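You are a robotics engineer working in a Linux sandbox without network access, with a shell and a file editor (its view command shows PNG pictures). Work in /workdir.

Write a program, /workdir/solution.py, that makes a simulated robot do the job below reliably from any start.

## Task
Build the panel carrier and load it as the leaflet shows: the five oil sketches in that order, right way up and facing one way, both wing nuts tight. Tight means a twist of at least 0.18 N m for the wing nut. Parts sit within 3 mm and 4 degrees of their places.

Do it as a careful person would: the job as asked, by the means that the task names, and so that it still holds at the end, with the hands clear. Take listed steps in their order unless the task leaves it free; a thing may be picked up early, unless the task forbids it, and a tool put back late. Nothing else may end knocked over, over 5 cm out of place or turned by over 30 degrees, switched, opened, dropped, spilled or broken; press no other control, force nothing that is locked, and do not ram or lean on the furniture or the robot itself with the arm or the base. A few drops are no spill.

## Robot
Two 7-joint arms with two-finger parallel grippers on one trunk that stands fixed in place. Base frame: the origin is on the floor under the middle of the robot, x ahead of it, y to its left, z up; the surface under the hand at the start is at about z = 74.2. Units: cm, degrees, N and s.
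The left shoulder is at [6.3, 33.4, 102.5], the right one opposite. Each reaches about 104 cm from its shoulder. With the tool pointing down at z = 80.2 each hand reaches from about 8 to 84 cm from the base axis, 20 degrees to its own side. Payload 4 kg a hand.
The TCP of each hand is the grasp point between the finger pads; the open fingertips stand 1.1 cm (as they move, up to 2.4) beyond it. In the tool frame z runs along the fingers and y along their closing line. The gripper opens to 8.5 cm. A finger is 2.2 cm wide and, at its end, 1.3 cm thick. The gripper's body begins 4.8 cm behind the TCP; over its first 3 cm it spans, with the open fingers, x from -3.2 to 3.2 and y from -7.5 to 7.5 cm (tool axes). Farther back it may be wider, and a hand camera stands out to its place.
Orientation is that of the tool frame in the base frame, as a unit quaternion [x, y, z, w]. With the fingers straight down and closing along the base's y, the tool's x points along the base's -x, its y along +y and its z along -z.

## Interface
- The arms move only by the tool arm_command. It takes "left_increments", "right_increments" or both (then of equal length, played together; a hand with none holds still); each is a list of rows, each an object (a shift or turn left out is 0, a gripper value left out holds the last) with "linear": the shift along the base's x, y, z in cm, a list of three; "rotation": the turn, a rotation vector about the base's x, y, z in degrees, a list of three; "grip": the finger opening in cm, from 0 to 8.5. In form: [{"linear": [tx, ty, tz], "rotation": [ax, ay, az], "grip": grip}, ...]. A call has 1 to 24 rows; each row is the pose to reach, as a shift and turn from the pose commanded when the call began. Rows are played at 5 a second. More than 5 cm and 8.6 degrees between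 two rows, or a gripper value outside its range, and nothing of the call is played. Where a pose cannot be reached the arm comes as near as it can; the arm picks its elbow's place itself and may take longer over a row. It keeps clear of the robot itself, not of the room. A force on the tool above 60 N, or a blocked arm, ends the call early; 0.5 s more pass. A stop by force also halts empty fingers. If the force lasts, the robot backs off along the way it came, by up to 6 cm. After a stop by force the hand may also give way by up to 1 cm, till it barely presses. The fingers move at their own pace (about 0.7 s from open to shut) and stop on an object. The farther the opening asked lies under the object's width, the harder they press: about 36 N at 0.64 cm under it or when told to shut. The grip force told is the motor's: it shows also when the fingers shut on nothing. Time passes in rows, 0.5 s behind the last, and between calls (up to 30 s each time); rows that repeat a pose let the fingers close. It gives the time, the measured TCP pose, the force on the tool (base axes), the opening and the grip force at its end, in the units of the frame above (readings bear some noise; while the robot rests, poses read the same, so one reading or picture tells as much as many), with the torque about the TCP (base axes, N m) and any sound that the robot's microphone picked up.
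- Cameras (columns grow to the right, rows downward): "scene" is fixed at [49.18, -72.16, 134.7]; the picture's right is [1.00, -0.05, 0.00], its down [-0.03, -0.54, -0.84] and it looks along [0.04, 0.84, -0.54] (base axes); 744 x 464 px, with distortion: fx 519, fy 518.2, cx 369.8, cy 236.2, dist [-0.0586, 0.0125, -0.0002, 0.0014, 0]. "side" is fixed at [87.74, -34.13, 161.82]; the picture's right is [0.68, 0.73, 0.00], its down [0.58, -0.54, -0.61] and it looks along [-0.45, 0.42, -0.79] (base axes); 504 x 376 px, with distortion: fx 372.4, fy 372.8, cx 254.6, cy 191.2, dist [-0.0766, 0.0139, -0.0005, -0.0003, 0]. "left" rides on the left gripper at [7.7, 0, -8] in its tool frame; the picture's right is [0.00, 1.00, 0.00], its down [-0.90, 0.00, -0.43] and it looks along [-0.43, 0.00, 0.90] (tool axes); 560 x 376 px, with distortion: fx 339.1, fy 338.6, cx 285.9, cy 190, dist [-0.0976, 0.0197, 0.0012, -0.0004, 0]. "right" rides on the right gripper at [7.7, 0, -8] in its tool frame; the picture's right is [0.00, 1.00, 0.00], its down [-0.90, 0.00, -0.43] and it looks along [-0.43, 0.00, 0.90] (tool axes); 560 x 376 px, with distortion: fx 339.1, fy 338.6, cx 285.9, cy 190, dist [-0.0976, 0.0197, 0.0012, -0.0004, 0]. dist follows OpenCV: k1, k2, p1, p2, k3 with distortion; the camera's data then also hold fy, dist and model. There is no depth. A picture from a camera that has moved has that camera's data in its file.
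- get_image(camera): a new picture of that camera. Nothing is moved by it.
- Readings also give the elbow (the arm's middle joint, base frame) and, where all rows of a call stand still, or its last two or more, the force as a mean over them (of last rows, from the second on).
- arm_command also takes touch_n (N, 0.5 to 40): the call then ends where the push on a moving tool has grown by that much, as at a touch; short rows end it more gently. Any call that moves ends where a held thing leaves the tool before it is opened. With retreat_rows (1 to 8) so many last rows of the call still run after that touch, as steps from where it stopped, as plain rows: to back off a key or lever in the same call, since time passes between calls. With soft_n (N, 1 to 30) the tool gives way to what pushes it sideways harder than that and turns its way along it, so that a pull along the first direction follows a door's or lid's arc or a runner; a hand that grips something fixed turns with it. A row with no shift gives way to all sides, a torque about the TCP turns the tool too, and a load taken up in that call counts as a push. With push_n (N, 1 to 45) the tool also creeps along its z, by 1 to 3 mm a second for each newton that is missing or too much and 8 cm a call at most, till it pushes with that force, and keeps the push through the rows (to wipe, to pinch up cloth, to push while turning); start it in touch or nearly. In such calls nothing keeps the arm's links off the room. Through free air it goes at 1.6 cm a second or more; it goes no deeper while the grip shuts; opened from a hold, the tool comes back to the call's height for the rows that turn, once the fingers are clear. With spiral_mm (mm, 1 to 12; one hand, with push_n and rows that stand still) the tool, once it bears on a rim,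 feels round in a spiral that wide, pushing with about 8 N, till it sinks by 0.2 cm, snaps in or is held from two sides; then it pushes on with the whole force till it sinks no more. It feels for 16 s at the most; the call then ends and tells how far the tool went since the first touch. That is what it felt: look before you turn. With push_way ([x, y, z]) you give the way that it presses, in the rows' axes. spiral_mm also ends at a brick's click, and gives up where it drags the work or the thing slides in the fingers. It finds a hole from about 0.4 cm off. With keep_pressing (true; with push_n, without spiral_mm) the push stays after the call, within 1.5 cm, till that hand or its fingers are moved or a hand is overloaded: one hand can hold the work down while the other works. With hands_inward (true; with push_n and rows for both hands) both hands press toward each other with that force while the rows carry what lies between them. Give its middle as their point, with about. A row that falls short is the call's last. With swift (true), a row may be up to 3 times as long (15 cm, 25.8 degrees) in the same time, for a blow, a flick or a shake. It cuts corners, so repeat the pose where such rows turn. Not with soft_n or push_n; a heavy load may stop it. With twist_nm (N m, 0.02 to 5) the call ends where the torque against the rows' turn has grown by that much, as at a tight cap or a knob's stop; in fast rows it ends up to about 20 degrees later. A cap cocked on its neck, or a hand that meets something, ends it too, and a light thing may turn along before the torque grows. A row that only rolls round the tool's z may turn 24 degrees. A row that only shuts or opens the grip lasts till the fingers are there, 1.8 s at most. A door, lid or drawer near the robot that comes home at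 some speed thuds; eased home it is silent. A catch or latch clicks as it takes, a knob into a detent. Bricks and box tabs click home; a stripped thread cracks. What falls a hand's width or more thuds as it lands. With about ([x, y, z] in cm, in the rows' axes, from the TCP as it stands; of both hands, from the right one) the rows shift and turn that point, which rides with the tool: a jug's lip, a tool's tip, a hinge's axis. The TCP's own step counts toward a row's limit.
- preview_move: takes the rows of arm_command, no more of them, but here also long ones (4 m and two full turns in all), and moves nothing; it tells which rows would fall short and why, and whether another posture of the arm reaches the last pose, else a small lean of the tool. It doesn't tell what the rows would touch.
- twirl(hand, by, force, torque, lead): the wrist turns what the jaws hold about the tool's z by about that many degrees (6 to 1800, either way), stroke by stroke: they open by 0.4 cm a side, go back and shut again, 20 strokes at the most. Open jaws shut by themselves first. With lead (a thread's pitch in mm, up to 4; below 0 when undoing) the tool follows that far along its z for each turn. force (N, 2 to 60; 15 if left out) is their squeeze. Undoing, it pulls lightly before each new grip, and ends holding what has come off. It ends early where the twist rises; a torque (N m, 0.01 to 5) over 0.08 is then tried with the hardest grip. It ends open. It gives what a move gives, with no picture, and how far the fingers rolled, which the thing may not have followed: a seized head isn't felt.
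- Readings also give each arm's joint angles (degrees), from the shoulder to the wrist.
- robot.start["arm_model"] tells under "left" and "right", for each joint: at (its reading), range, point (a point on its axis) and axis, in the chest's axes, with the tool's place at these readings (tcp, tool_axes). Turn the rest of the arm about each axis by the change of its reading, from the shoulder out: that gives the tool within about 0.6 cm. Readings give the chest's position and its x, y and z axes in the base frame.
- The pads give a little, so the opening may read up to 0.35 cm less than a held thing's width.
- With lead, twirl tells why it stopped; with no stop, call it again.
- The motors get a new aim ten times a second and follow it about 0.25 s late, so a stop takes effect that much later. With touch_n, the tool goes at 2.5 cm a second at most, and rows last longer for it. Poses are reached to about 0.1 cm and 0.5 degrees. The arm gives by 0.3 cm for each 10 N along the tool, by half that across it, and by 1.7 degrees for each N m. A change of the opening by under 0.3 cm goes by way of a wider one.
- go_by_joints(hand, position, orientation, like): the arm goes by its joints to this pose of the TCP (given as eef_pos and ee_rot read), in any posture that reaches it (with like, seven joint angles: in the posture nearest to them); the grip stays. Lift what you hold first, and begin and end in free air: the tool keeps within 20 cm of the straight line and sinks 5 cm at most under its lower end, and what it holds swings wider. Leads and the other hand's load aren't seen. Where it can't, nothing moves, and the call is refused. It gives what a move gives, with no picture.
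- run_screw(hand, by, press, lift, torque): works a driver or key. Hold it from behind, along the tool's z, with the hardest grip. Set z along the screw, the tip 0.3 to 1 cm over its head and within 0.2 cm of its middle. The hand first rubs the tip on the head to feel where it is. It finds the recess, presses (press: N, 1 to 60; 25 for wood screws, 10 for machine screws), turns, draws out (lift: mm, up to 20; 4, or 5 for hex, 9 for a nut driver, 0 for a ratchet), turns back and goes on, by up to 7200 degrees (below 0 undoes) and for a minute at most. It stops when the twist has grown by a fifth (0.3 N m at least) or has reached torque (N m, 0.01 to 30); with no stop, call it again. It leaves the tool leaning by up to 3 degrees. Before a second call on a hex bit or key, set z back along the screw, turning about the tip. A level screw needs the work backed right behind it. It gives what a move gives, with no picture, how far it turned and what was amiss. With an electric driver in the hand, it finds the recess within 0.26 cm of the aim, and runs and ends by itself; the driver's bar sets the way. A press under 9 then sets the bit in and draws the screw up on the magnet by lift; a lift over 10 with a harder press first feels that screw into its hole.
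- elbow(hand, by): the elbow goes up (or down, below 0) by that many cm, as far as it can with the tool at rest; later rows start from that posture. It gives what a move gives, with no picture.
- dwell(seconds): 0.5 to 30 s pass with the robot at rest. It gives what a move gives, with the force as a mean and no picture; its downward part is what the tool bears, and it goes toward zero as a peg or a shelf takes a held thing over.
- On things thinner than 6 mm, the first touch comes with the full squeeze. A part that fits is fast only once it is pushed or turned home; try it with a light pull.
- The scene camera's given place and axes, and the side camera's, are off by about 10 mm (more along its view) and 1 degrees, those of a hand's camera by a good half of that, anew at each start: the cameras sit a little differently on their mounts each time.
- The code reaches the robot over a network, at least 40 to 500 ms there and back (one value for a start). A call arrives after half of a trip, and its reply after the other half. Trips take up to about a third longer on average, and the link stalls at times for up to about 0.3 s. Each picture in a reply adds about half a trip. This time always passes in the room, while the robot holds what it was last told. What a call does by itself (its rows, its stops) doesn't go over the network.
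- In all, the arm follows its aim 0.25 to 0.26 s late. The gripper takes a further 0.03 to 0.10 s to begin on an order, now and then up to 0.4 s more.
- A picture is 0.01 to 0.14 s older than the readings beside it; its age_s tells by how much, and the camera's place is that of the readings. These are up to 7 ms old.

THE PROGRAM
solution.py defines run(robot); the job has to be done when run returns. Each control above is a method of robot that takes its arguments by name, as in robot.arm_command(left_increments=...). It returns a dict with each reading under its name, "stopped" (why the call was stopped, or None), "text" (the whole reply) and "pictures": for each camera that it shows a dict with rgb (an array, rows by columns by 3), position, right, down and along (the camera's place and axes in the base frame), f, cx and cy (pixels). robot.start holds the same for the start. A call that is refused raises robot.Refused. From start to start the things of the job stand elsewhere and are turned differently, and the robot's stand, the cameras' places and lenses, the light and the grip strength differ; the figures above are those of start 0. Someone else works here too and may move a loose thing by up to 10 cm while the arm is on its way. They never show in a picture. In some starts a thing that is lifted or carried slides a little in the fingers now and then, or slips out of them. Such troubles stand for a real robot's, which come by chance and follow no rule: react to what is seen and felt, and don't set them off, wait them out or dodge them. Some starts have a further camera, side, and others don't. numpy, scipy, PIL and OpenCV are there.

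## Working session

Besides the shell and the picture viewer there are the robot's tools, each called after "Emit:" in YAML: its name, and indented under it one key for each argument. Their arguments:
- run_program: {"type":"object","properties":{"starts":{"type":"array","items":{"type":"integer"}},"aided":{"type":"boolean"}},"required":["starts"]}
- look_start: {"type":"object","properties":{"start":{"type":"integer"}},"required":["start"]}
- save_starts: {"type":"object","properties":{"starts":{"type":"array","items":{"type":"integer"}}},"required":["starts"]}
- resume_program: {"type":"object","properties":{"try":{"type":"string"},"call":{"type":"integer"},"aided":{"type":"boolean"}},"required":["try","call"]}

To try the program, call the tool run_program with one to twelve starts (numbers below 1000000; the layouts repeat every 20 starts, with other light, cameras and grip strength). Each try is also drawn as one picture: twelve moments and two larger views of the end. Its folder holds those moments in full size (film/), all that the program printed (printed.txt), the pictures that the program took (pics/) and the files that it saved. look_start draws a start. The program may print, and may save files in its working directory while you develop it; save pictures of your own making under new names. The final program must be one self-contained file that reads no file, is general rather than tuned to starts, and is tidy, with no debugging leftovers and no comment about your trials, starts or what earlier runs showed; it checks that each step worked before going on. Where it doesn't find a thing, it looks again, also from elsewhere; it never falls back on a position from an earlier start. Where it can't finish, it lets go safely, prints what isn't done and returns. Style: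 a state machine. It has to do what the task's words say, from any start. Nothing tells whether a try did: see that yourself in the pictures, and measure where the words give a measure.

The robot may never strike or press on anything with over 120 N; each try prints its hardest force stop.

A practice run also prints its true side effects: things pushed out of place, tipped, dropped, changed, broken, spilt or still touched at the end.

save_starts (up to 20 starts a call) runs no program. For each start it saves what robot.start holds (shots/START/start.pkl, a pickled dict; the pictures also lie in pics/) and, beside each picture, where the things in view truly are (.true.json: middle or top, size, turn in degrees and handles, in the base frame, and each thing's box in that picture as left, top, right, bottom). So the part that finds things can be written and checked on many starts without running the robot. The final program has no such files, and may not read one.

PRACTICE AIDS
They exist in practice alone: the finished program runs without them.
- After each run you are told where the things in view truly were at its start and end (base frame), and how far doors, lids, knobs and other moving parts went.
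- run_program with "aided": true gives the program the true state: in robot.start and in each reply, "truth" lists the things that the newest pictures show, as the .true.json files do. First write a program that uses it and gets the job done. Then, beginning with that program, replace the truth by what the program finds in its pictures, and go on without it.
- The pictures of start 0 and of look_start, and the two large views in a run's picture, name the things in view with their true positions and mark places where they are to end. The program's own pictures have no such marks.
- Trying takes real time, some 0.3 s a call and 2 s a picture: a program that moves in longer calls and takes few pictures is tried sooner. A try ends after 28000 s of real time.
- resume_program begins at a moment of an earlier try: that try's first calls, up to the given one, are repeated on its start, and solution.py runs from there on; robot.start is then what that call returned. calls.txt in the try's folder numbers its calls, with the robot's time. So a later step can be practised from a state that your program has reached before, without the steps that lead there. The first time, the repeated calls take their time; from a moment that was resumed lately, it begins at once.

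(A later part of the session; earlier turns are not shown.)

View /workdir/view/leaf0.png

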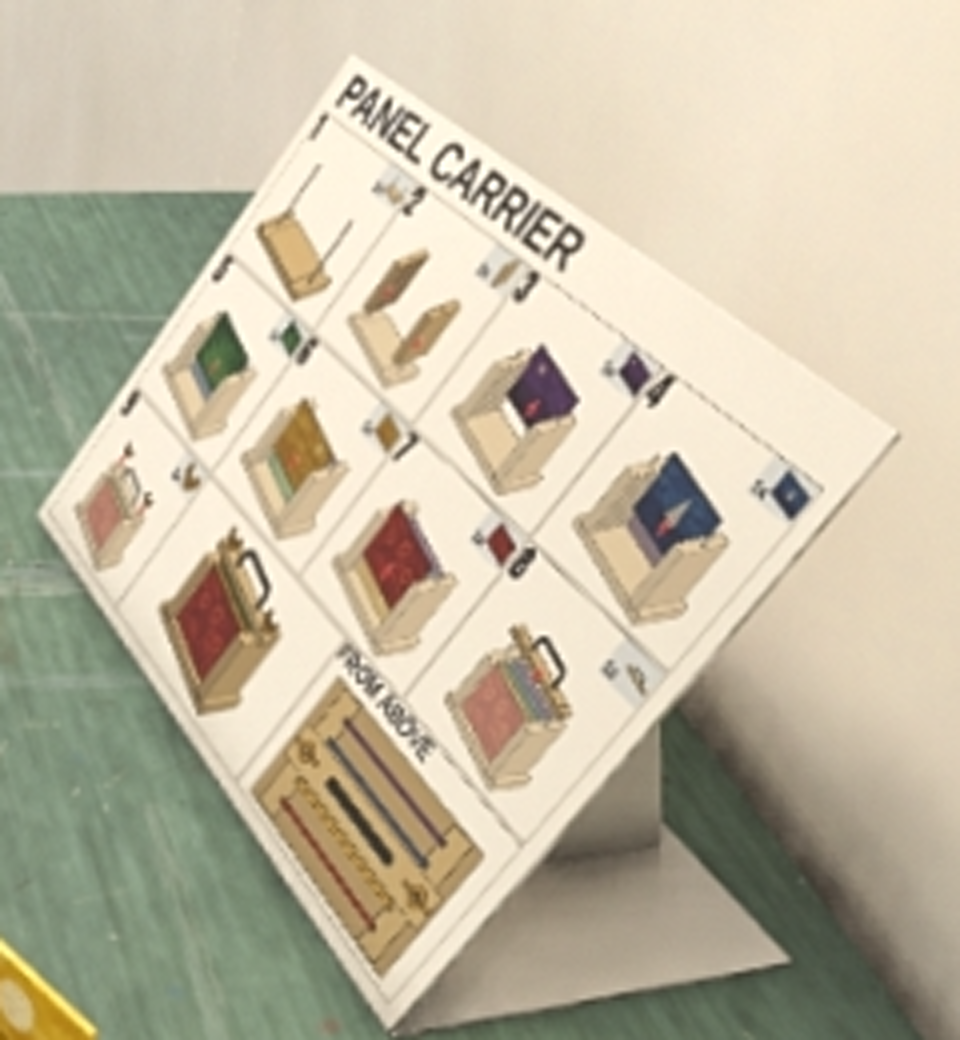

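View /workdir/view/scene0.png

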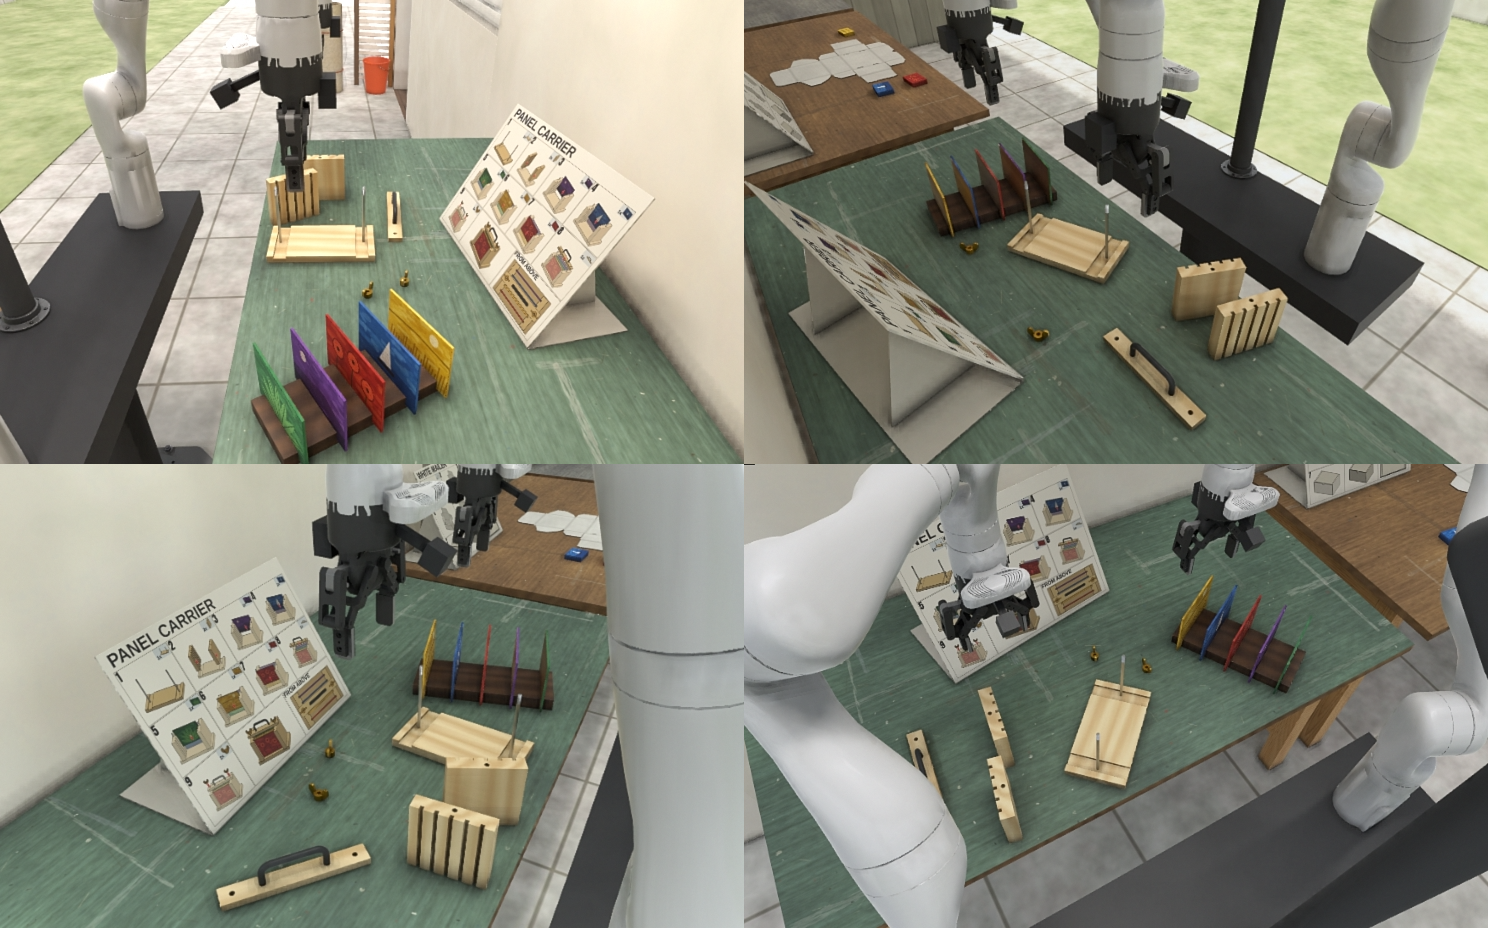

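View /workdir/view/scene4.png

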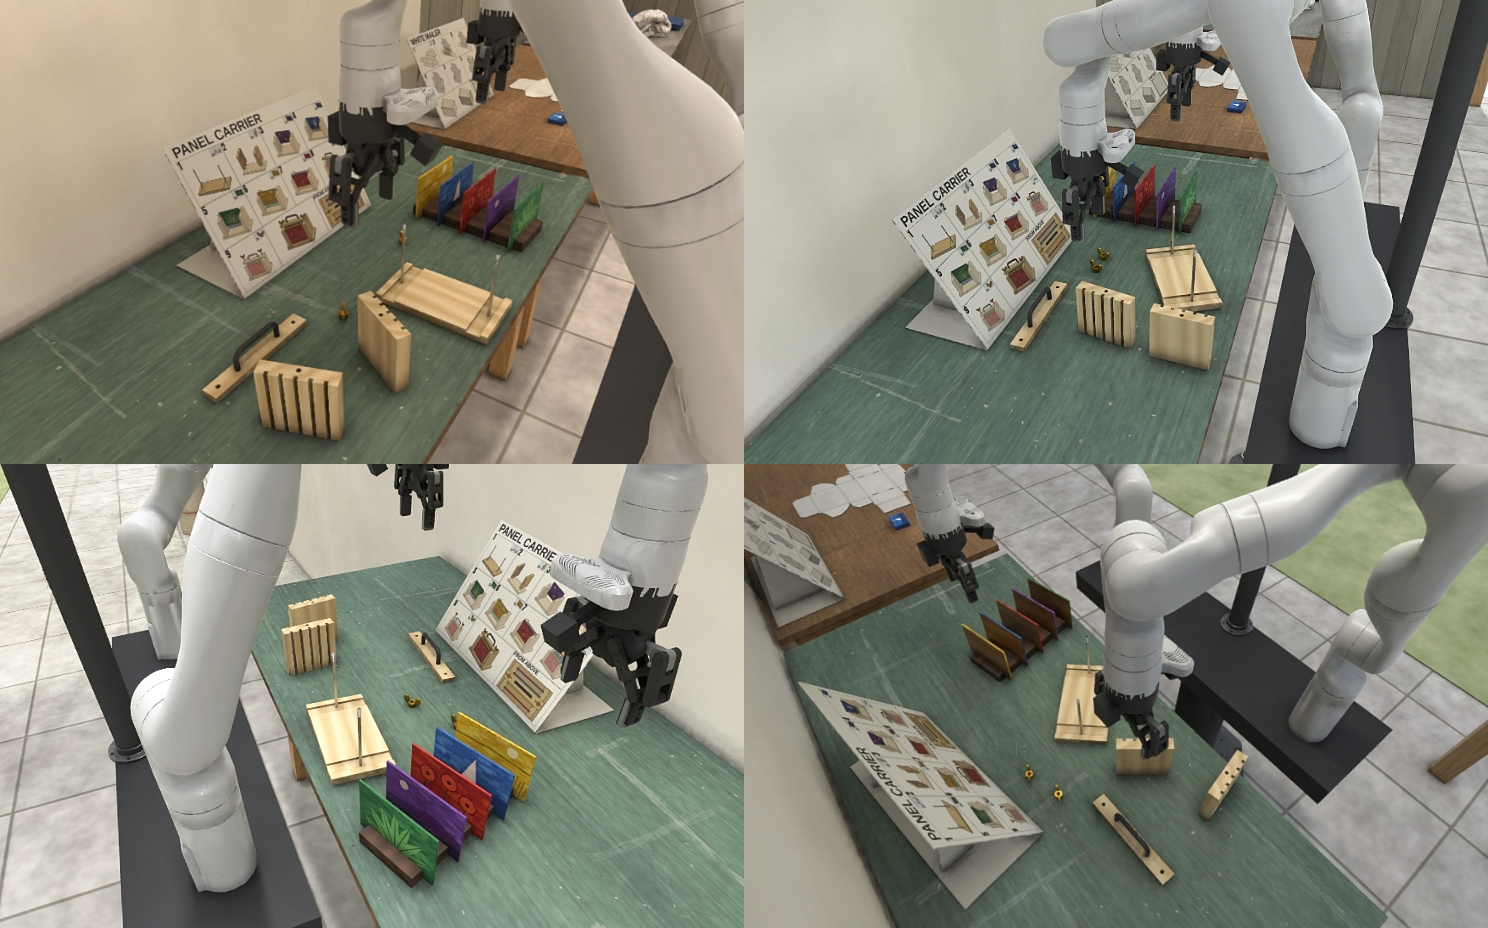

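View /workdir/view/scene8.png

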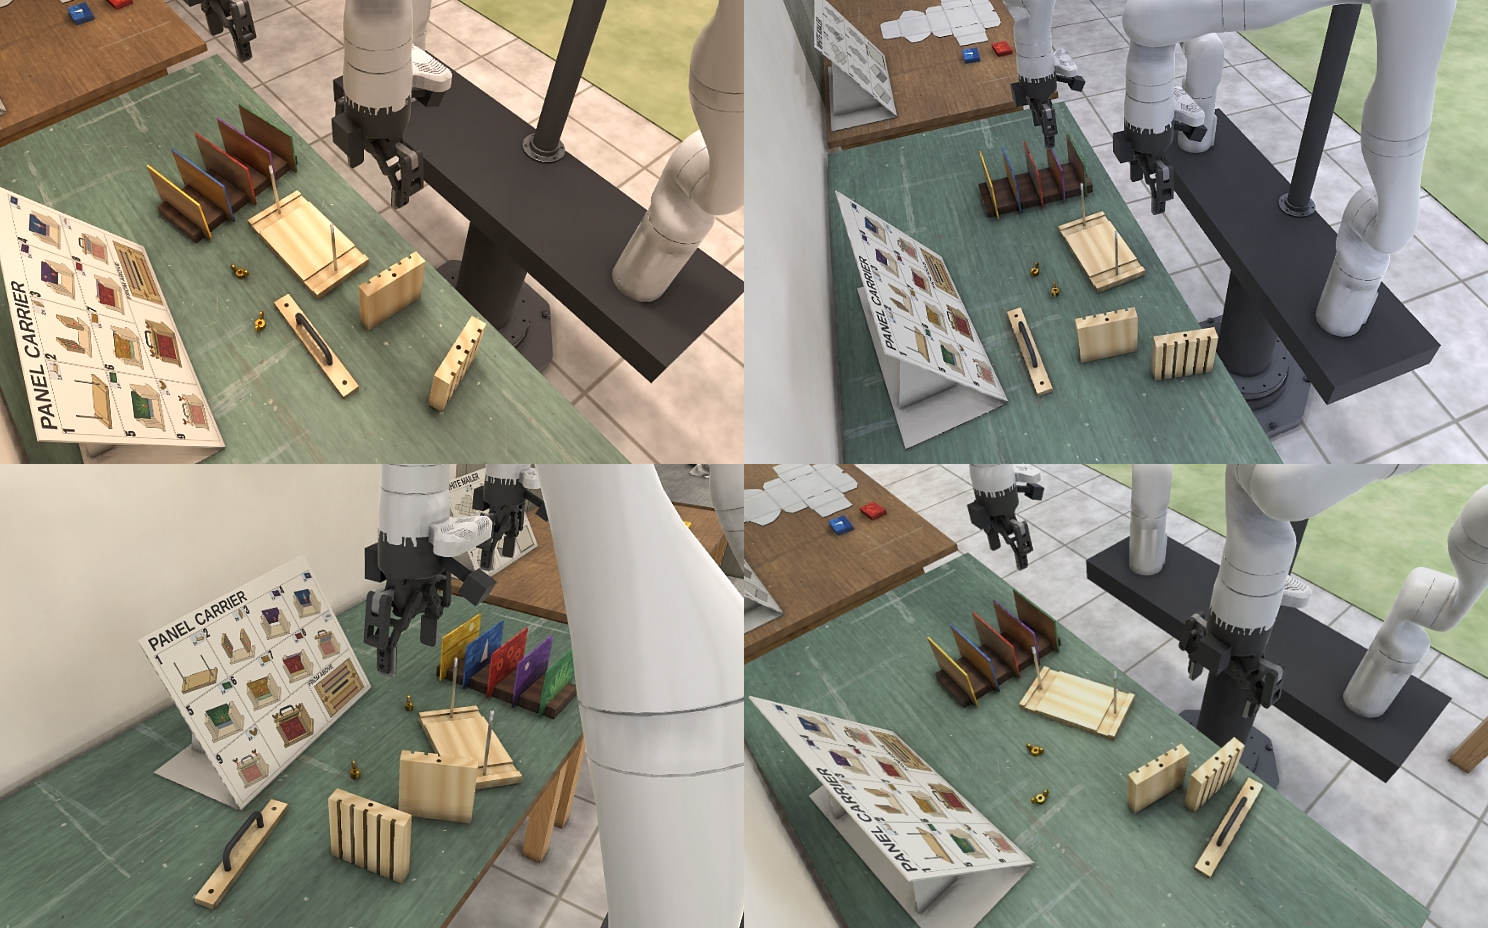

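View /workdir/view/scene12.png

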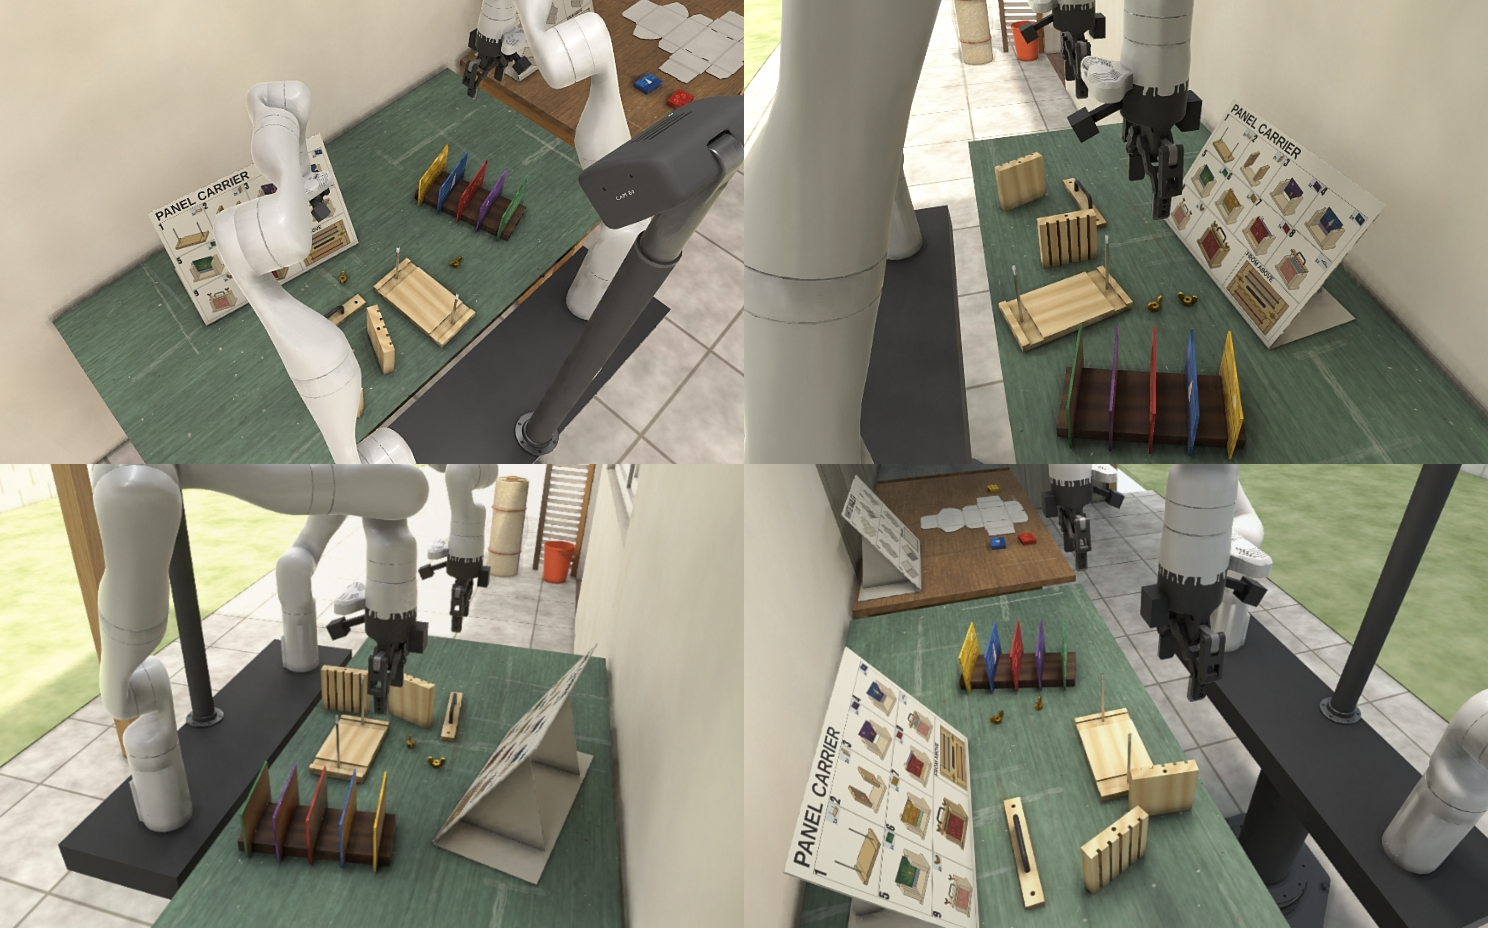

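View /workdir/view/scene16.png

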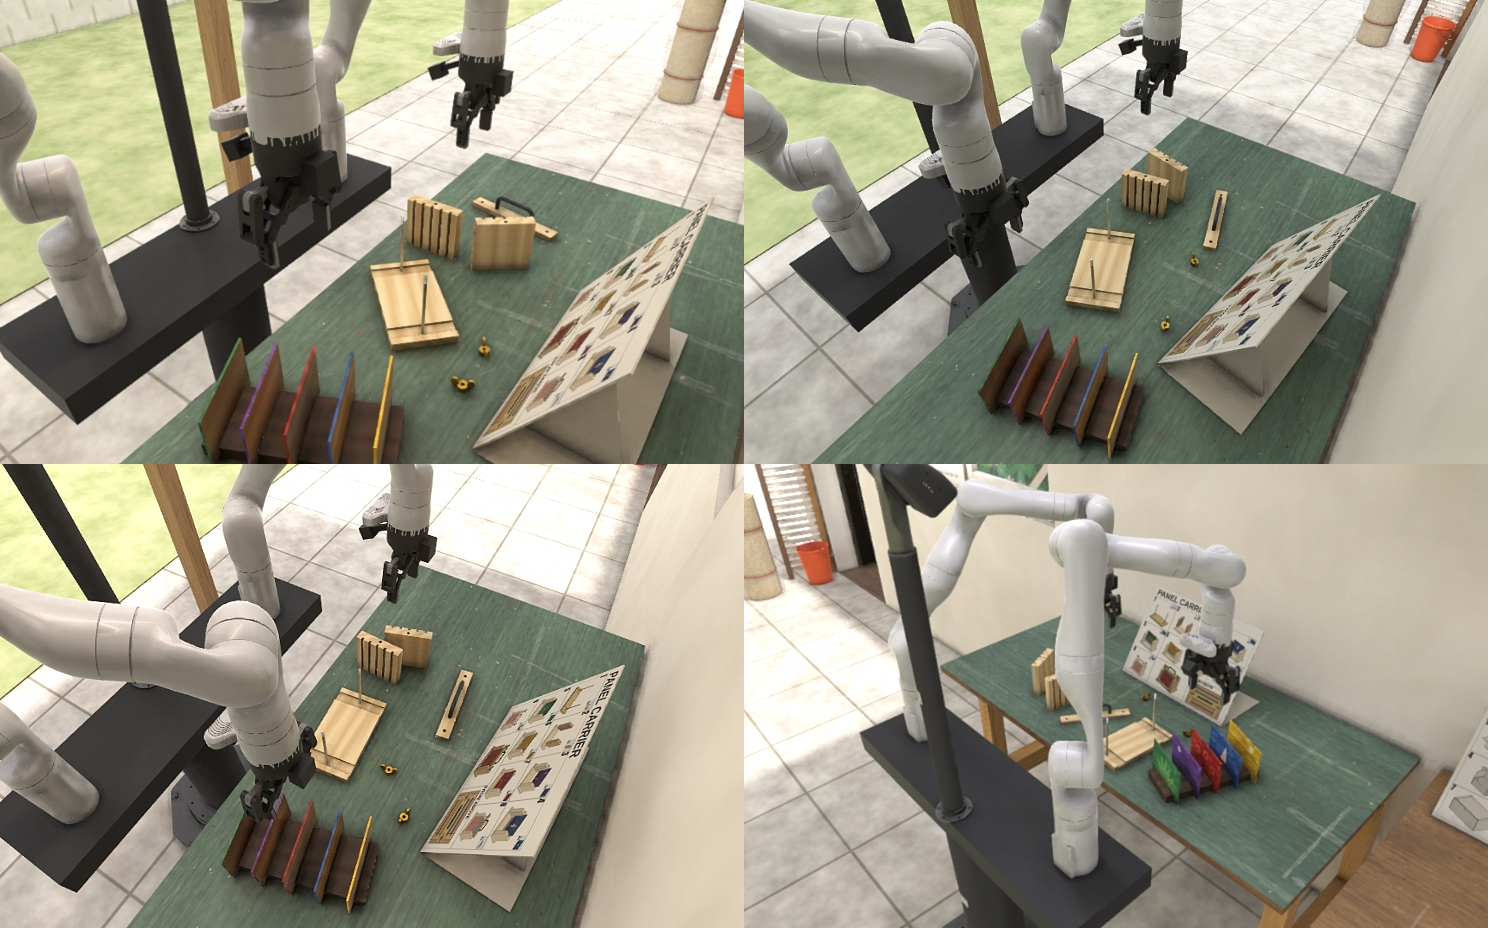

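```bash
cd /workdir; cat > dev/truth.py <<'E'
import json, glob
def truth(i):
    out=[]
    for f in sorted(glob.glob(f'/workdir/shots/{i}/pics/*.true.json')):
        for t in json.load(open(f))['things']:
            if not any(o['name']==t['name'] and o['centre']==t['centre'] for o in out): out.append(t)
    return out
if __name__=='__main__':
    for i in range(20):
        T=sorted(truth(i),key=lambda t:t['name'])
        sh={'carrier base':'BASE','carrying handle':'H','grooved end board':'E','wing nut':'N','slotted drying stand':'ST'}
        print(i,' '.join(f"{sh.get(t['name'],t['name'][:3])}({t['centre'][0]:.0f},{t['centre'][1]:.0f},{t['yaw']:.0f})" for t in T if 'sketch' not in t['name']), '|', [ (t['name'][0],t['yaw']) for t in sorted([t for t in T if 'sketch' in t['name']],key=lambda t:t['centre'][0])], {t['foot_top_z'][0] for t in T})
    print({(t['name'],tuple(t['size'])) for i in range(20) for t in truth(i)})
E
python3 dev/truth.py
```

```text
0 BASE(47,19,-2) H(64,30,-95) E(41,31,117) E(47,41,-90) ST(52,-21,-62) N(63,6,-112) N(56,3,57) | [('g', -62.0), ('p', -62.0), ('r', -62.0), ('b', -62.0), ('y', -62.0)] {74.8, 74.2}
1 BASE(45,-1,-64) H(52,32,-90) E(36,27,64) E(37,36,-109) lea(82,1,-79) ST(50,-24,-99) N(62,14,-51) N(62,-13,-37) | [('g', -99.0), ('p', -99.0), ('r', -99.0), ('b', -99.0), ('y', -99.0)] {74.8, 74.2}
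2 BASE(39,-10,-3) H(48,27,52) E(31,5,117) E(31,16,-86) lea(74,6,-88) ST(43,-31,-74) N(54,12,-4) N(59,2,-65) | [('g', -74.0), ('p', -74.0), ('r', -74.0), ('b', -74.0), ('y', -74.0)] {74.8, 74.2}
3 BASE(41,-0,135) H(49,34,-5) E(50,19,82) E(36,23,-102) lea(80,3,-79) ST(46,-35,-60) N(59,-7,158) N(51,-15,176) | [('g', -60.0), ('p', -60.0), ('r', -60.0), ('b', -60.0), ('y', -60.0)] {74.8, 74.2}
4 BASE(45,4,180) H(64,32,-91) E(46,23,63) E(50,38,-69) lea(85,2,-91) ST(52,-26,-94) N(58,16,-58) N(61,-10,-42) | [('g', -94.0), ('p', -94.0), ('r', -94.0), ('b', -94.0), ('y', -94.0)] {74.8, 74.2}
5 BASE(37,2,-61) H(61,23,-89) E(31,25,89) E(46,24,-97) lea(76,14,-90) ST(53,-23,-91) N(56,4,153) N(56,-0,154) | [('g', -91.0), ('p', -91.0), ('r', -91.0), ('b', -91.0), ('y', -91.0)] {74.8, 74.2}
6 BASE(33,-14,-96) H(60,4,-96) E(34,12,92) E(38,22,-84) lea(76,-7,-92) ST(40,-38,-70) N(48,-10,124) N(53,-20,-76) | [('g', -70.0), ('p', -70.0), ('r', -70.0), ('b', -70.0), ('y', -70.0)] {74.8, 74.2}
7 BASE(43,-4,48) H(55,28,-88) E(44,18,52) E(36,32,-76) lea(81,-3,-80) ST(44,-31,-77) N(61,12,67) N(64,4,-116) | [('g', -77.0), ('p', -77.0), ('r', -77.0), ('b', -77.0), ('y', -77.0)] {74.8, 74.2}
8 BASE(48,-10,-87) H(59,8,89) E(44,11,88) E(45,26,-71) ST(52,-30,-78) N(64,-0,-137) N(61,-11,117) | [('g', -78.0), ('p', -78.0), ('r', -78.0), ('b', -78.0), ('y', -78.0)] {74.8, 74.2}
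9 BASE(45,-3,-85) H(67,17,92) E(53,23,83) E(41,32,-101) ST(52,-29,-91) N(58,5,-108) N(60,-2,50) | [('g', -91.0), ('p', -91.0), ('r', -91.0), ('b', -91.0), ('y', -91.0)] {74.8, 74.2}
10 BASE(48,-17,-42) H(62,23,-75) E(44,0,116) E(46,14,-82) lea(81,-2,-83) ST(52,-41,-93) N(60,0,-39) N(64,-22,131) | [('g', -93.0), ('p', -93.0), ('r', -93.0), ('b', -93.0), ('y', -93.0)] {74.8, 74.2}
11 BASE(51,-9,-66) H(50,31,11) E(55,17,80) E(47,23,-92) ST(56,-31,-90) N(71,3,-7) N(65,-6,-63) | [('g', -90.0), ('p', -90.0), ('r', -90.0), ('b', -90.0), ('y', -90.0)] {74.8, 74.2}
12 BASE(32,-5,-178) H(43,15,-92) E(30,11,66) E(27,26,-62) lea(68,14,-99) ST(45,-35,-74) N(50,5,134) N(34,-18,82) | [('g', -74.0), ('p', -74.0), ('r', -74.0), ('b', -74.0), ('y', -74.0)] {74.8, 74.2}
13 BASE(36,5,-167) H(47,38,98) E(40,19,92) E(34,43,-67) lea(75,8,-85) ST(44,-19,-110) N(52,1,26) N(58,1,143) | [('g', -110.0), ('p', -110.0), ('r', -110.0), ('b', -110.0), ('y', -110.0)] {74.8, 74.2}
14 BASE(32,-2,91) H(51,18,94) E(26,14,93) E(42,14,-112) lea(70,-7,-103) ST(36,-30,-81) N(45,3,-65) N(52,-2,-169) | [('g', -81.0), ('p', -81.0), ('r', -81.0), ('b', -81.0), ('y', -81.0)] {74.8, 74.2}
15 BASE(46,-4,88) H(68,12,90) E(43,11,82) E(54,20,-68) ST(60,-36,-106) N(68,-21,-147) N(58,-23,-118) | [('g', -106.0), ('p', -106.0), ('r', -106.0), ('b', -106.0), ('y', -106.0)] {74.8, 74.2}
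16 BASE(49,3,-45) H(53,40,-11) E(43,21,90) E(57,23,-53) lea(82,3,-92) ST(52,-29,-64) N(65,-0,-56) N(66,-9,18) | [('g', -64.0), ('p', -64.0), ('r', -64.0), ('b', -64.0), ('y', -64.0)] {74.8, 74.2}
17 BASE(53,-4,-64) H(67,26,108) E(50,18,102) E(51,27,-100) ST(66,-32,-73) N(70,10,-41) N(73,-8,103) | [('g', -73.0), ('p', -73.0), ('r', -73.0), ('b', -73.0), ('y', -73.0)] {74.8, 74.2}
18 BASE(47,9,-85) H(65,29,96) E(45,29,87) E(49,36,-72) lea(85,13,-96) ST(54,-18,-76) N(60,6,9) N(67,-2,81) | [('g', -76.0), ('p', -76.0), ('r', -76.0), ('b', -76.0), ('y', -76.0)] {74.8, 74.2}
19 BASE(44,-13,-4) H(46,4,148) E(44,16,80) E(46,28,-65) lea(79,-5,-92) ST(48,-35,-113) N(64,-0,1) N(59,-21,-24) | [('g', -113.0), ('p', -113.0), ('r', -113.0), ('b', -113.0), ('y', -113.0)] {74.8, 74.2}
{('carrier base', (21.6, 11.6, 14.1)), ('red oil sketch', (15.0, 0.4, 10.0)), ('carrying handle', (20.8, 3.0, 5.1)), ('blue oil sketch', (15.0, 0.4, 10.0)), ('wing nut', (3.7, 1.7, 2.3)), ('slotted drying stand', (11.0, 27.0, 2.4)), ('purple oil sketch', (15.0, 0.4, 10.0)), ('grooved end board', (2.4, 11.2, 10.9)), ('leaflet', (42.0, 19.3, 26.5)), ('green oil sketch', (15.0, 0.4, 10.0)), ('yellow oil sketch', (15.0, 0.4, 10.0))}
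```

```bash
cd /workdir; cat > solution.py <<'E'
import numpy as np, os, sys, pickle, time
from scipy.spatial.transform import Rotation as Rot
def down(yaw, pitch=0):
    return Rot.from_euler('z',yaw,degrees=True)*Rot.from_euler('y',-pitch,degrees=True)*Rot.from_quat([0,1,0,0])
def run(robot):
    print(os.getcwd(), os.listdir('.'), os.path.exists('/workdir/dev'), sys.version, os.cpu_count())
    print([a for a in dir(robot) if not a.startswith('_')])
    st={'r':robot.start}
    print(robot.start.get('truth'))
    def move(hand,p,R,grip=None):
        r=st['r']
        p0=np.array(r[hand+'_eef_pos']); R0=Rot.from_quat(r[hand+'_ee_rot'])
        d=np.array(p)-p0; rv=np.degrees((R*R0.inv()).as_rotvec())
        n=int(max(1,np.ceil(np.linalg.norm(d)/3),np.ceil(np.linalg.norm(rv)/8)))
        rows=[{'linear':list(map(float,d*k/n)),'rotation':list(map(float,rv*k/n))} for k in range(1,n+1)]
        if grip is not None:
            for x in rows: x['grip']=grip
        t=time.time()
        r=robot.arm_command(**{hand+'_increments':rows}); st['r']=r
        print('moved',hand,n,np.round(p,1),r[hand+'_eef_pos'],r['stopped'],list(r['pictures']),r['t'],time.time()-t)
        return r
    def pic(c):
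        t=time.time()
        r=robot.get_image(camera=c); print('pic',list(r.keys()),time.time()-t); return r
    r=move('left',[50,35,112],down(0)); print(r['text'])
    r=pic('left'); print(r['text'])
    move('right',[55,-8,105],down(0,25)); pic('right')
    move('right',[62,0,100],down(0,25)); pic('right')
    move('right',[66,8,100],down(0,25)); pic('right')
    move('right',[66,-8,100],down(0,25)); pic('right')
    move('right',[70,0,88],down(0,25)); pic('right')
    move('right',[62,-13,100],down(0,0)); 
    move('right',[60,-13,82],down(0,0)); pic('right')
    move('right',[60,-13,100],down(0,0)); 
    move('right',[48,-24,95],down(0,0)); pic('right')
    move('right',[45,-35,105],down(0,0)); pic('right')
    move('left',[43,-1,98],down(0,0)); pic('left')
    move('left',[40,6,92],down(0,0)); pic('left')
    move('left',[36,27,92],down(0,0)); pic('left')
    move('left',[36,27,90],down(-26,0)); pic('left')
    move('left',[50,32,92],down(0,0)); pic('left')
    move('left',[50,32,84],down(0,0)); pic('left')
    move('left',[50,32,84],down(0,0),grip=0); pic('left')
    move('left',[50,32,104],down(0,0),grip=3); pic('left')
    print(st['r'].get('truth'))
E
```

```text
(no output)
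```

Emit:
run_program:
  starts: [1]
  aided: true

```text
start 1: the program ran to its end; ended at 52 s after 36 calls; force stops 0; side effects: none; picture: runs/002_start1/film.png
truly, at the start (base frame, cm): carrier base middle [45.4, -1.4, 81.3], turned -64.0 degrees; grooved end board middle [36.0, 27.0, 79.6], turned 64.0 degrees; grooved end board middle [36.7, 36.2, 79.6], turned -109.0 degrees; purple oil sketch middle [44.6, -23.6, 79.8], turned -99.0 degrees; blue oil sketch middle [55.7, -25.4, 79.8], turned -99.0 degrees; green oil sketch middle [39.1, -22.8, 79.8], turned -99.0 degrees; yellow oil sketch middle [61.2, -26.2, 79.8], turned -99.0 degrees; red oil sketch middle [50.2, -24.5, 79.8], turned -99.0 degrees; carrying handle middle [52.5, 31.5, 76.7], turned -90.0 degrees; wing nut middle [62.2, 14.0, 75.3], turned -51.0 degrees; wing nut middle [61.5, -13.1, 75.3], turned -37.0 degrees; slotted drying stand middle [50.2, -24.5, 75.4], turned -99.0 degrees; leaflet middle [81.7, 0.9, 87.5], turned -79.0 degrees
truly, at the end (base frame, cm): carrier base middle [45.4, -1.4, 81.3], turned -64.0 degrees; grooved end board middle [36.0, 27.0, 79.6], turned 64.0 degrees; grooved end board middle [36.7, 36.2, 79.6], turned -109.0 degrees; purple oil sketch middle [44.6, -23.6, 79.8], turned -99.0 degrees; blue oil sketch middle [55.7, -25.4, 79.8], turned -99.0 degrees; green oil sketch middle [39.1, -22.8, 79.8], turned -99.0 degrees; yellow oil sketch middle [61.2, -26.2, 79.8], turned -99.0 degrees; red oil sketch middle [50.2, -24.5, 79.8], turned -99.0 degrees; carrying handle middle [52.5, 31.5, 76.7], turned -90.0 degrees; wing nut middle [62.2, 14.0, 75.3], turned -51.0 degrees; wing nut middle [61.5, -13.1, 75.3], turned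 -37.0 degrees; slotted drying stand middle [50.2, -24.5, 75.4], turned -99.0 degrees
1045
pic ['stopped', 'text', 'taken', 'truth', 'pictures'] 1.354316234588623
moved left 4 [36 27 90] [35.86, 26.98, 89.91] None [] 40.7 1.2576398849487305
pic ['stopped', 'text', 'taken', 'truth', 'pictures'] 1.5218963623046875
moved left 6 [50 32 92] [49.96, 31.93, 91.83] None [] 43.3 2.106318473815918
pic ['stopped', 'text', 'taken', 'truth', 'pictures'] 1.384514570236206
moved left 3 [50 32 84] [50.08, 32.06, 83.91] None [] 46.1 1.3848259449005127
pic ['stopped', 'text', 'taken', 'truth', 'pictures'] 1.2848618030548096
moved left 1 [50 32 84] [49.93, 31.99, 84.06] None [] 48.2 1.1319584846496582
pic ['stopped', 'text', 'taken', 'truth', 'pictures'] 1.8840267658233643
moved left 7 [ 50  32 104] [49.78, 32.24, 104.14] None [] 51.1 1.562826156616211
pic ['stopped', 'text', 'taken', 'truth', 'pictures'] 1.421269178390503
[{'name': 'carrier base', 'centre': [45.4, -1.4, 81.3], 'size': [21.6, 11.6, 14.1], 'yaw': -64.0, 'tilt': 0, 'foot_top_z': [74.2, 88.3]}, {'name': 'grooved end board', 'centre': [36.0, 27.0, 79.6], 'size': [2.4, 11.2, 10.9], 'yaw': 64.0, 'tilt': 0, 'foot_top_z': [74.2, 85.1]}, {'name': 'grooved end board', 'centre': [36.7, 36.2, 79.6], 'size': [2.4, 11.2, 10.9], 'yaw': -109.0, 'tilt': 0, 'foot_top_z': [74.2, 85.1]}, {'name': 'purple oil sketch', 'centre': [44.6, -23.6, 79.8], 'size': [15.0, 0.4, 10.0], 'yaw': -99.0, 'tilt': 0, 'foot_top_z': [74.8, 84.8]}, {'name': 'blue oil sketch', 'centre': [55.7, -25.4, 79.8], 'size': [15.0, 0.4, 10.0], 'yaw': -99.0, 'tilt': 0, 'foot_top_z': [74.8, 84.8]}, {'name': 'green oil sketch', 'centre': [39.1, -22.8, 79.8], 'size': [15.0, 0.4, 10.0], 'yaw': -99.0, 'tilt': 0, 'foot_top_z': [74.8, 84.8]}, {'name': 'yellow oil sketch', 'centre':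 [61.2, -26.2, 79.8], 'size': [15.0, 0.4, 10.0], 'yaw': -99.0, 'tilt': 0, 'foot_top_z': [74.8, 84.8]}, {'name': 'red oil sketch', 'centre': [50.2, -24.5, 79.8], 'size': [15.0, 0.4, 10.0], 'yaw': -99.0, 'tilt': 0, 'foot_top_z': [74.8, 84.8]}, {'name': 'carrying handle', 'centre': [52.5, 31.5, 76.7], 'size': [20.8, 3.0, 5.1], 'yaw': -90.0, 'tilt': 0, 'foot_top_z': [74.2, 79.3]}, {'name': 'wing nut', 'centre': [62.2, 14.0, 75.3], 'size': [3.7, 1.7, 2.3], 'yaw': -51.0, 'tilt': 0, 'foot_top_z': [74.2, 76.5]}, {'name': 'wing nut', 'centre': [61.5, -13.1, 75.3], 'size': [3.7, 1.7, 2.3], 'yaw': -37.0, 'tilt': 0, 'foot_top_z': [74.2, 76.5]}, {'name': 'slotted drying stand', 'centre': [50.2, -24.5, 75.4], 'size': [11.0, 27.0, 2.4], 'yaw': -99.0, 'tilt': 0, 'foot_top_z': [74.2, 76.6]}]
```

```bash
cd /workdir; ls -R runs/002_start1 | head -80; cut -c1-400 runs/002_start1/printed.txt | head -90; cat runs/002_start1/calls.txt | cut -c1-200 | head
```

```text
runs/002_start1:
calls.txt
film
film.png
pics
printed.txt
solution.py

runs/002_start1/film:
00_0s.png
01_5s.png
02_12s.png
03_12s.png
04_18s.png
05_23s.png
06_29s.png
07_36s.png
08_41s.png
09_41s.png
10_48s.png
11_52s.png

runs/002_start1/pics:
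000_left.json
000_left.png
000_right.json
000_right.png
000_scene.json
000_scene.png
000_side.json
000_side.png
002_left.json
002_left.png
005_right.json
005_right.png
007_right.json
007_right.png
009_right.json
009_right.png
012_right.json
012_right.png
014_right.json
014_right.png
018_right.json
018_right.png
022_right.json
022_right.png
025_right.json
025_right.png
027_left.json
027_left.png
030_left.json
030_left.png
032_left.json
032_left.png
034_left.json
034_left.png
037_left.json
037_left.png
039_left.json
039_left.png
042_left.json
042_left.png
044_left.json
044_left.png
/workdir/runs/002_start1 ['.link', 'solution.py', 'printed.txt', 'pics'] True 3.13.15 (main, Aug  5 2026, 12:25:43) [GCC 15.3.0] 2
['Refused', 'start']
[{'name': 'carrier base', 'centre': [45.4, -1.4, 81.3], 'size': [21.6, 11.6, 14.1], 'yaw': -64.0, 'tilt': 0, 'foot_top_z': [74.2, 88.3]}, {'name': 'grooved end board', 'centre': [36.0, 27.0, 79.6], 'size': [2.4, 11.2, 10.9], 'yaw': 64.0, 'tilt': 0, 'foot_top_z': [74.2, 85.1]}, {'name': 'grooved end board', 'centre': [36.7, 36.2, 79.6], 'size': [2.4, 11.2, 10.9], 'yaw': -109.0, 'tilt': 0, 'foot_top
moved left 6 [ 50  35 112] [49.87, 34.95, 112.04] None [] 2.8 1.6687605381011963
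t: 2.8
left_eef_pos: [49.87, 34.95, 112.04]
left_ee_rot: [0.0, 1.0, -0.001, 0.0]
left_ft_force: [-0.6, -0.1, -0.9]
left_wrist_torque: [-0.01, -0.04, 0.02]
left_width: 8.53
left_grasp_force: 0.0
left_joint angles: [-23.4, 20.0, -31.6, 71.4, 10.3, 91.3, 173.6]
left_elbow: [18.81, 39.1, 142.09]
right_eef_pos: [50.7, -19.55, 103.58]
right_ee_rot: [0.0, 1.0, 0.0, 0.0]
right_ft_force: [-0.4, -0.3, -0.2]
right_wrist_torque: [0.02, -0.01, -0.02]
right_width: 8.5
right_grasp_force: 0.1
right_joint angles: [-12.8, 29.9, -49.1, 79.1, 22.4, 81.0, 144.1]
right_elbow: [25.58, -38.1, 139.12]
left joints allow a turn about the tool's z of: [0.0, -360.0]
chest position: [0.01, 0.01, 102.47]
chest axes: [[1.0, 0.0, 0.0], [0.0, 1.0, 0.0], [0.0, 0.0, 1.0]]
pic ['stopped', 'text', 'taken', 'truth', 'pictures'] 1.2991104125976562
taken
moved right 5 [ 55  -8 105] [55.06, -7.76, 104.91] None [] 5.2 1.3201069831848145
pic ['stopped', 'text', 'taken', 'truth', 'pictures'] 1.8252766132354736
moved right 4 [ 62   0 100] [62.04, -0.22, 100.0] None [] 7.4 1.130840539932251
pic ['stopped', 'text', 'taken', 'truth', 'pictures'] 1.2960824966430664
moved right 4 [ 66   8 100] [65.7, 7.77, 100.07] None [] 9.6 1.1187984943389893
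pic ['stopped', 'text', 'taken', 'truth', 'pictures'] 1.1811184883117676
moved right 6 [ 66  -8 100] [66.11, -7.61, 100.09] None [] 12.2 1.4624528884887695
pic ['stopped', 'text', 'taken', 'truth', 'pictures'] 1.9306015968322754
moved right 5 [70  0 88] [70.25, -0.12, 87.93] None [] 14.6 1.27955961227417
pic ['stopped', 'text', 'taken', 'truth', 'pictures'] 1.2555387020111084
moved right 7 [ 62 -13 100] [61.77, -12.98, 99.86] None [] 17.4 1.5998516082763672
moved right 6 [ 60 -13  82] [60.04, -13.11, 82.22] None [] 19.5 2.2775192260742188
pic ['stopped', 'text', 'taken', 'truth', 'pictures'] 1.4026432037353516
moved right 6 [ 60 -13 100] [60.02, -13.04, 99.97] None [] 22.9 1.8849055767059326
moved right 6 [ 48 -24  95] [48.05, -23.77, 94.97] None [] 25.8 2.732588052749634
pic ['stopped', 'text', 'taken', 'truth', 'pictures'] 1.4027893543243408
moved right 6 [ 45 -35 105] [45.05, -35.09, 105.11] None [] 28.3 1.6443660259246826
pic ['stopped', 'text', 'taken', 'truth', 'pictures'] 1.9532418251037598
moved left 14 [43 -1 98] [43.15, -1.0, 98.02] None [] 32.6 2.782296657562256
pic ['stopped', 'text', 'taken', 'truth', 'pictures'] 1.4426071643829346
moved left 4 [40  6 92] [39.99, 6.05, 92.01] None [] 35.6 1.6525208950042725
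pic ['stopped', 'text', 'taken', 'truth', 'pictures'] 1.9922208786010742
moved left 8 [36 27 92] [36.13, 27.05, 92.06] None [] 38.5 1.6862781047821045
pic ['stopped', 'text', 'taken', 'truth', 'pictures'] 1.354316234588623
moved left 4 [36 27 90] [35.86, 26.98, 89.91] None [] 40.7 1.2576398849487305
pic ['stopped', 'text', 'taken', 'truth', 'pictures'] 1.5218963623046875
moved left 6 [50 32 92] [49.96, 31.93, 91.83] None [] 43.3 2.106318473815918
pic ['stopped', 'text', 'taken', 'truth', 'pictures'] 1.384514570236206
moved left 3 [50 32 84] [50.08, 32.06, 83.91] None [] 46.1 1.3848259449005127
pic ['stopped', 'text', 'taken', 'truth', 'pictures'] 1.2848618030548096
moved left 1 [50 32 84] [49.93, 31.99, 84.06] None [] 48.2 1.1319584846496582
pic ['stopped', 'text', 'taken', 'truth', 'pictures'] 1.8840267658233643
moved left 7 [ 50  32 104] [49.78, 32.24, 104.14] None [] 51.1 1.562826156616211
pic ['stopped', 'text', 'taken', 'truth', 'pictures'] 1.421269178390503
[{'name': 'carrier base', 'centre': [45.4, -1.4, 81.3], 'size': [21.6, 11.6, 14.1], 'yaw': -64.0, 'tilt': 0, 'foot_top_z': [74.2, 88.3]}, {'name': 'grooved end board', 'centre': [36.0, 27.0, 79.6], 'size': [2.4, 11.2, 10.9], 'yaw': 64.0, 'tilt': 0, 'foot_top_z': [74.2, 85.1]}, {'name': 'grooved end board', 'centre': [36.7, 36.2, 79.6], 'size': [2.4, 11.2, 10.9], 'yaw': -109.0, 'tilt': 0, 'foot_top
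1 2.8 s arm_command
2 3.1 s get_image
3 5.2 s arm_command
4 5.6 s get_image
5 7.4 s arm_command
6 7.8 s get_image
7 9.6 s arm_command
8 10.0 s get_image
9 12.2 s arm_command
10 12.6 s get_image
```

View /workdir/runs/002_start1/film.png

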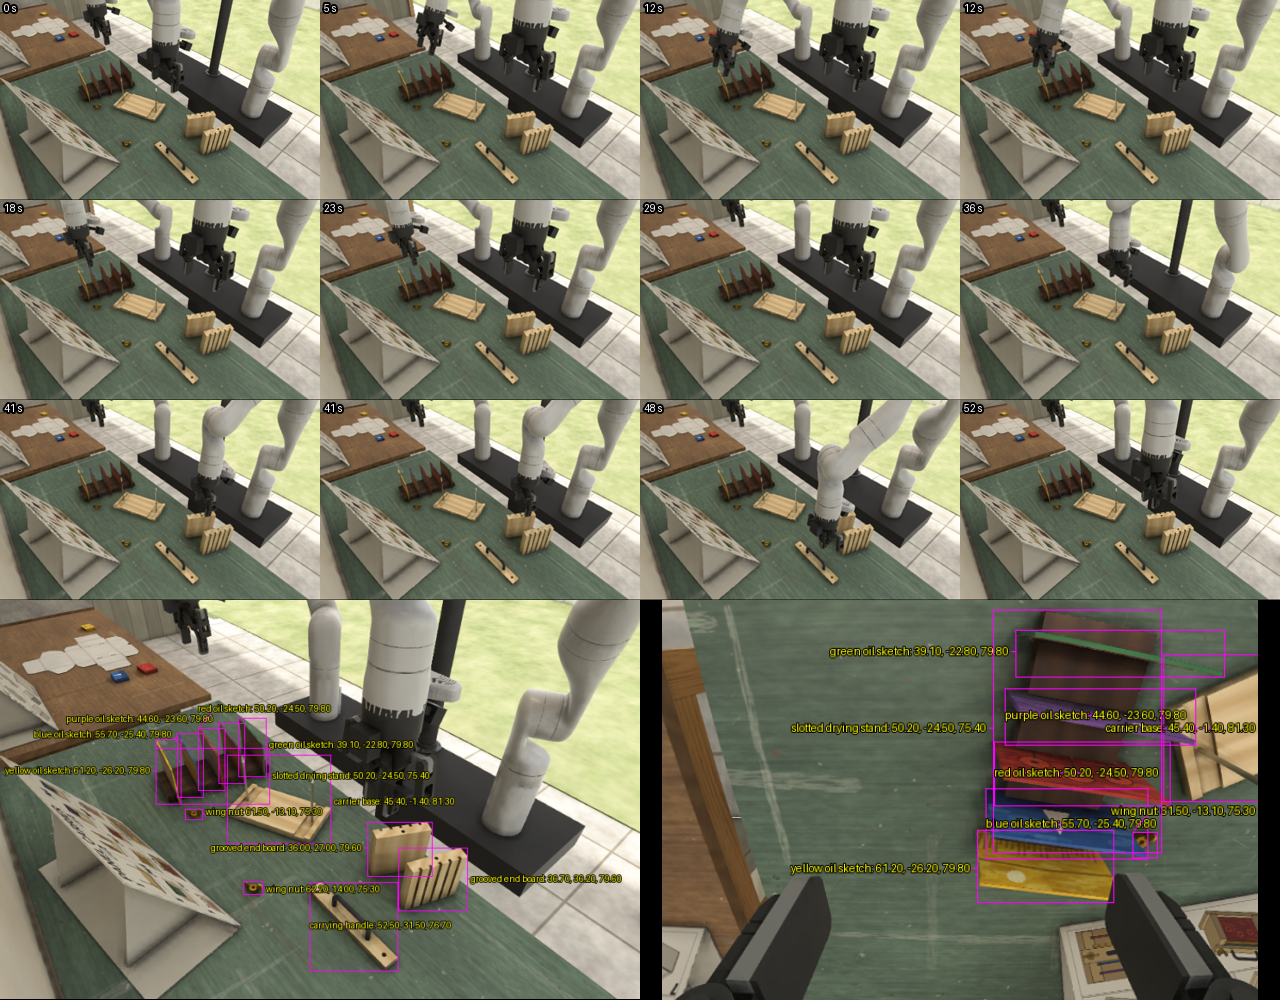

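```bash
cd /workdir; cat > dev/m.py <<'E'
import sys, cv2, numpy as np, os
# usage: m.py out cols scale rot files...
out,cols,sc,rot=sys.argv[1],int(sys.argv[2]),float(sys.argv[3]),int(sys.argv[4])
ims=[]
for f in sys.argv[5:]:
    im=cv2.imread(f)
    if rot: im=im[::-1,::-1].copy()
    im=cv2.resize(im,None,fx=sc,fy=sc,interpolation=cv2.INTER_CUBIC if sc>1 else cv2.INTER_AREA)
    cv2.putText(im,os.path.basename(f)[:-4],(3,14),0,0.5,(0,255,255),1)
    ims.append(im)
H=max(i.shape[0] for i in ims);W=max(i.shape[1] for i in ims)
rows=(len(ims)+cols-1)//cols
M=np.zeros((H*rows,W*cols,3),np.uint8)
for k,i in enumerate(ims): M[k//cols*H:k//cols*H+i.shape[0],k%cols*W:k%cols*W+i.shape[1]]=i
cv2.imwrite('/workdir/view/'+out+'.png',M)
E
P=runs/002_start1/pics; python3 dev/m.py a 2 1.5 1 $P/007_right.png $P/009_right.png $P/012_right.png $P/014_right.png;  python3 dev/m.py b 2 1.5 0 $P/018_right.png $P/022_right.png $P/027_left.png $P/030_left.png; python3 dev/m.py c 2 1.5 0 $P/032_left.png $P/034_left.png $P/039_left.png $P/042_left.png
```

```text
(no output)
```

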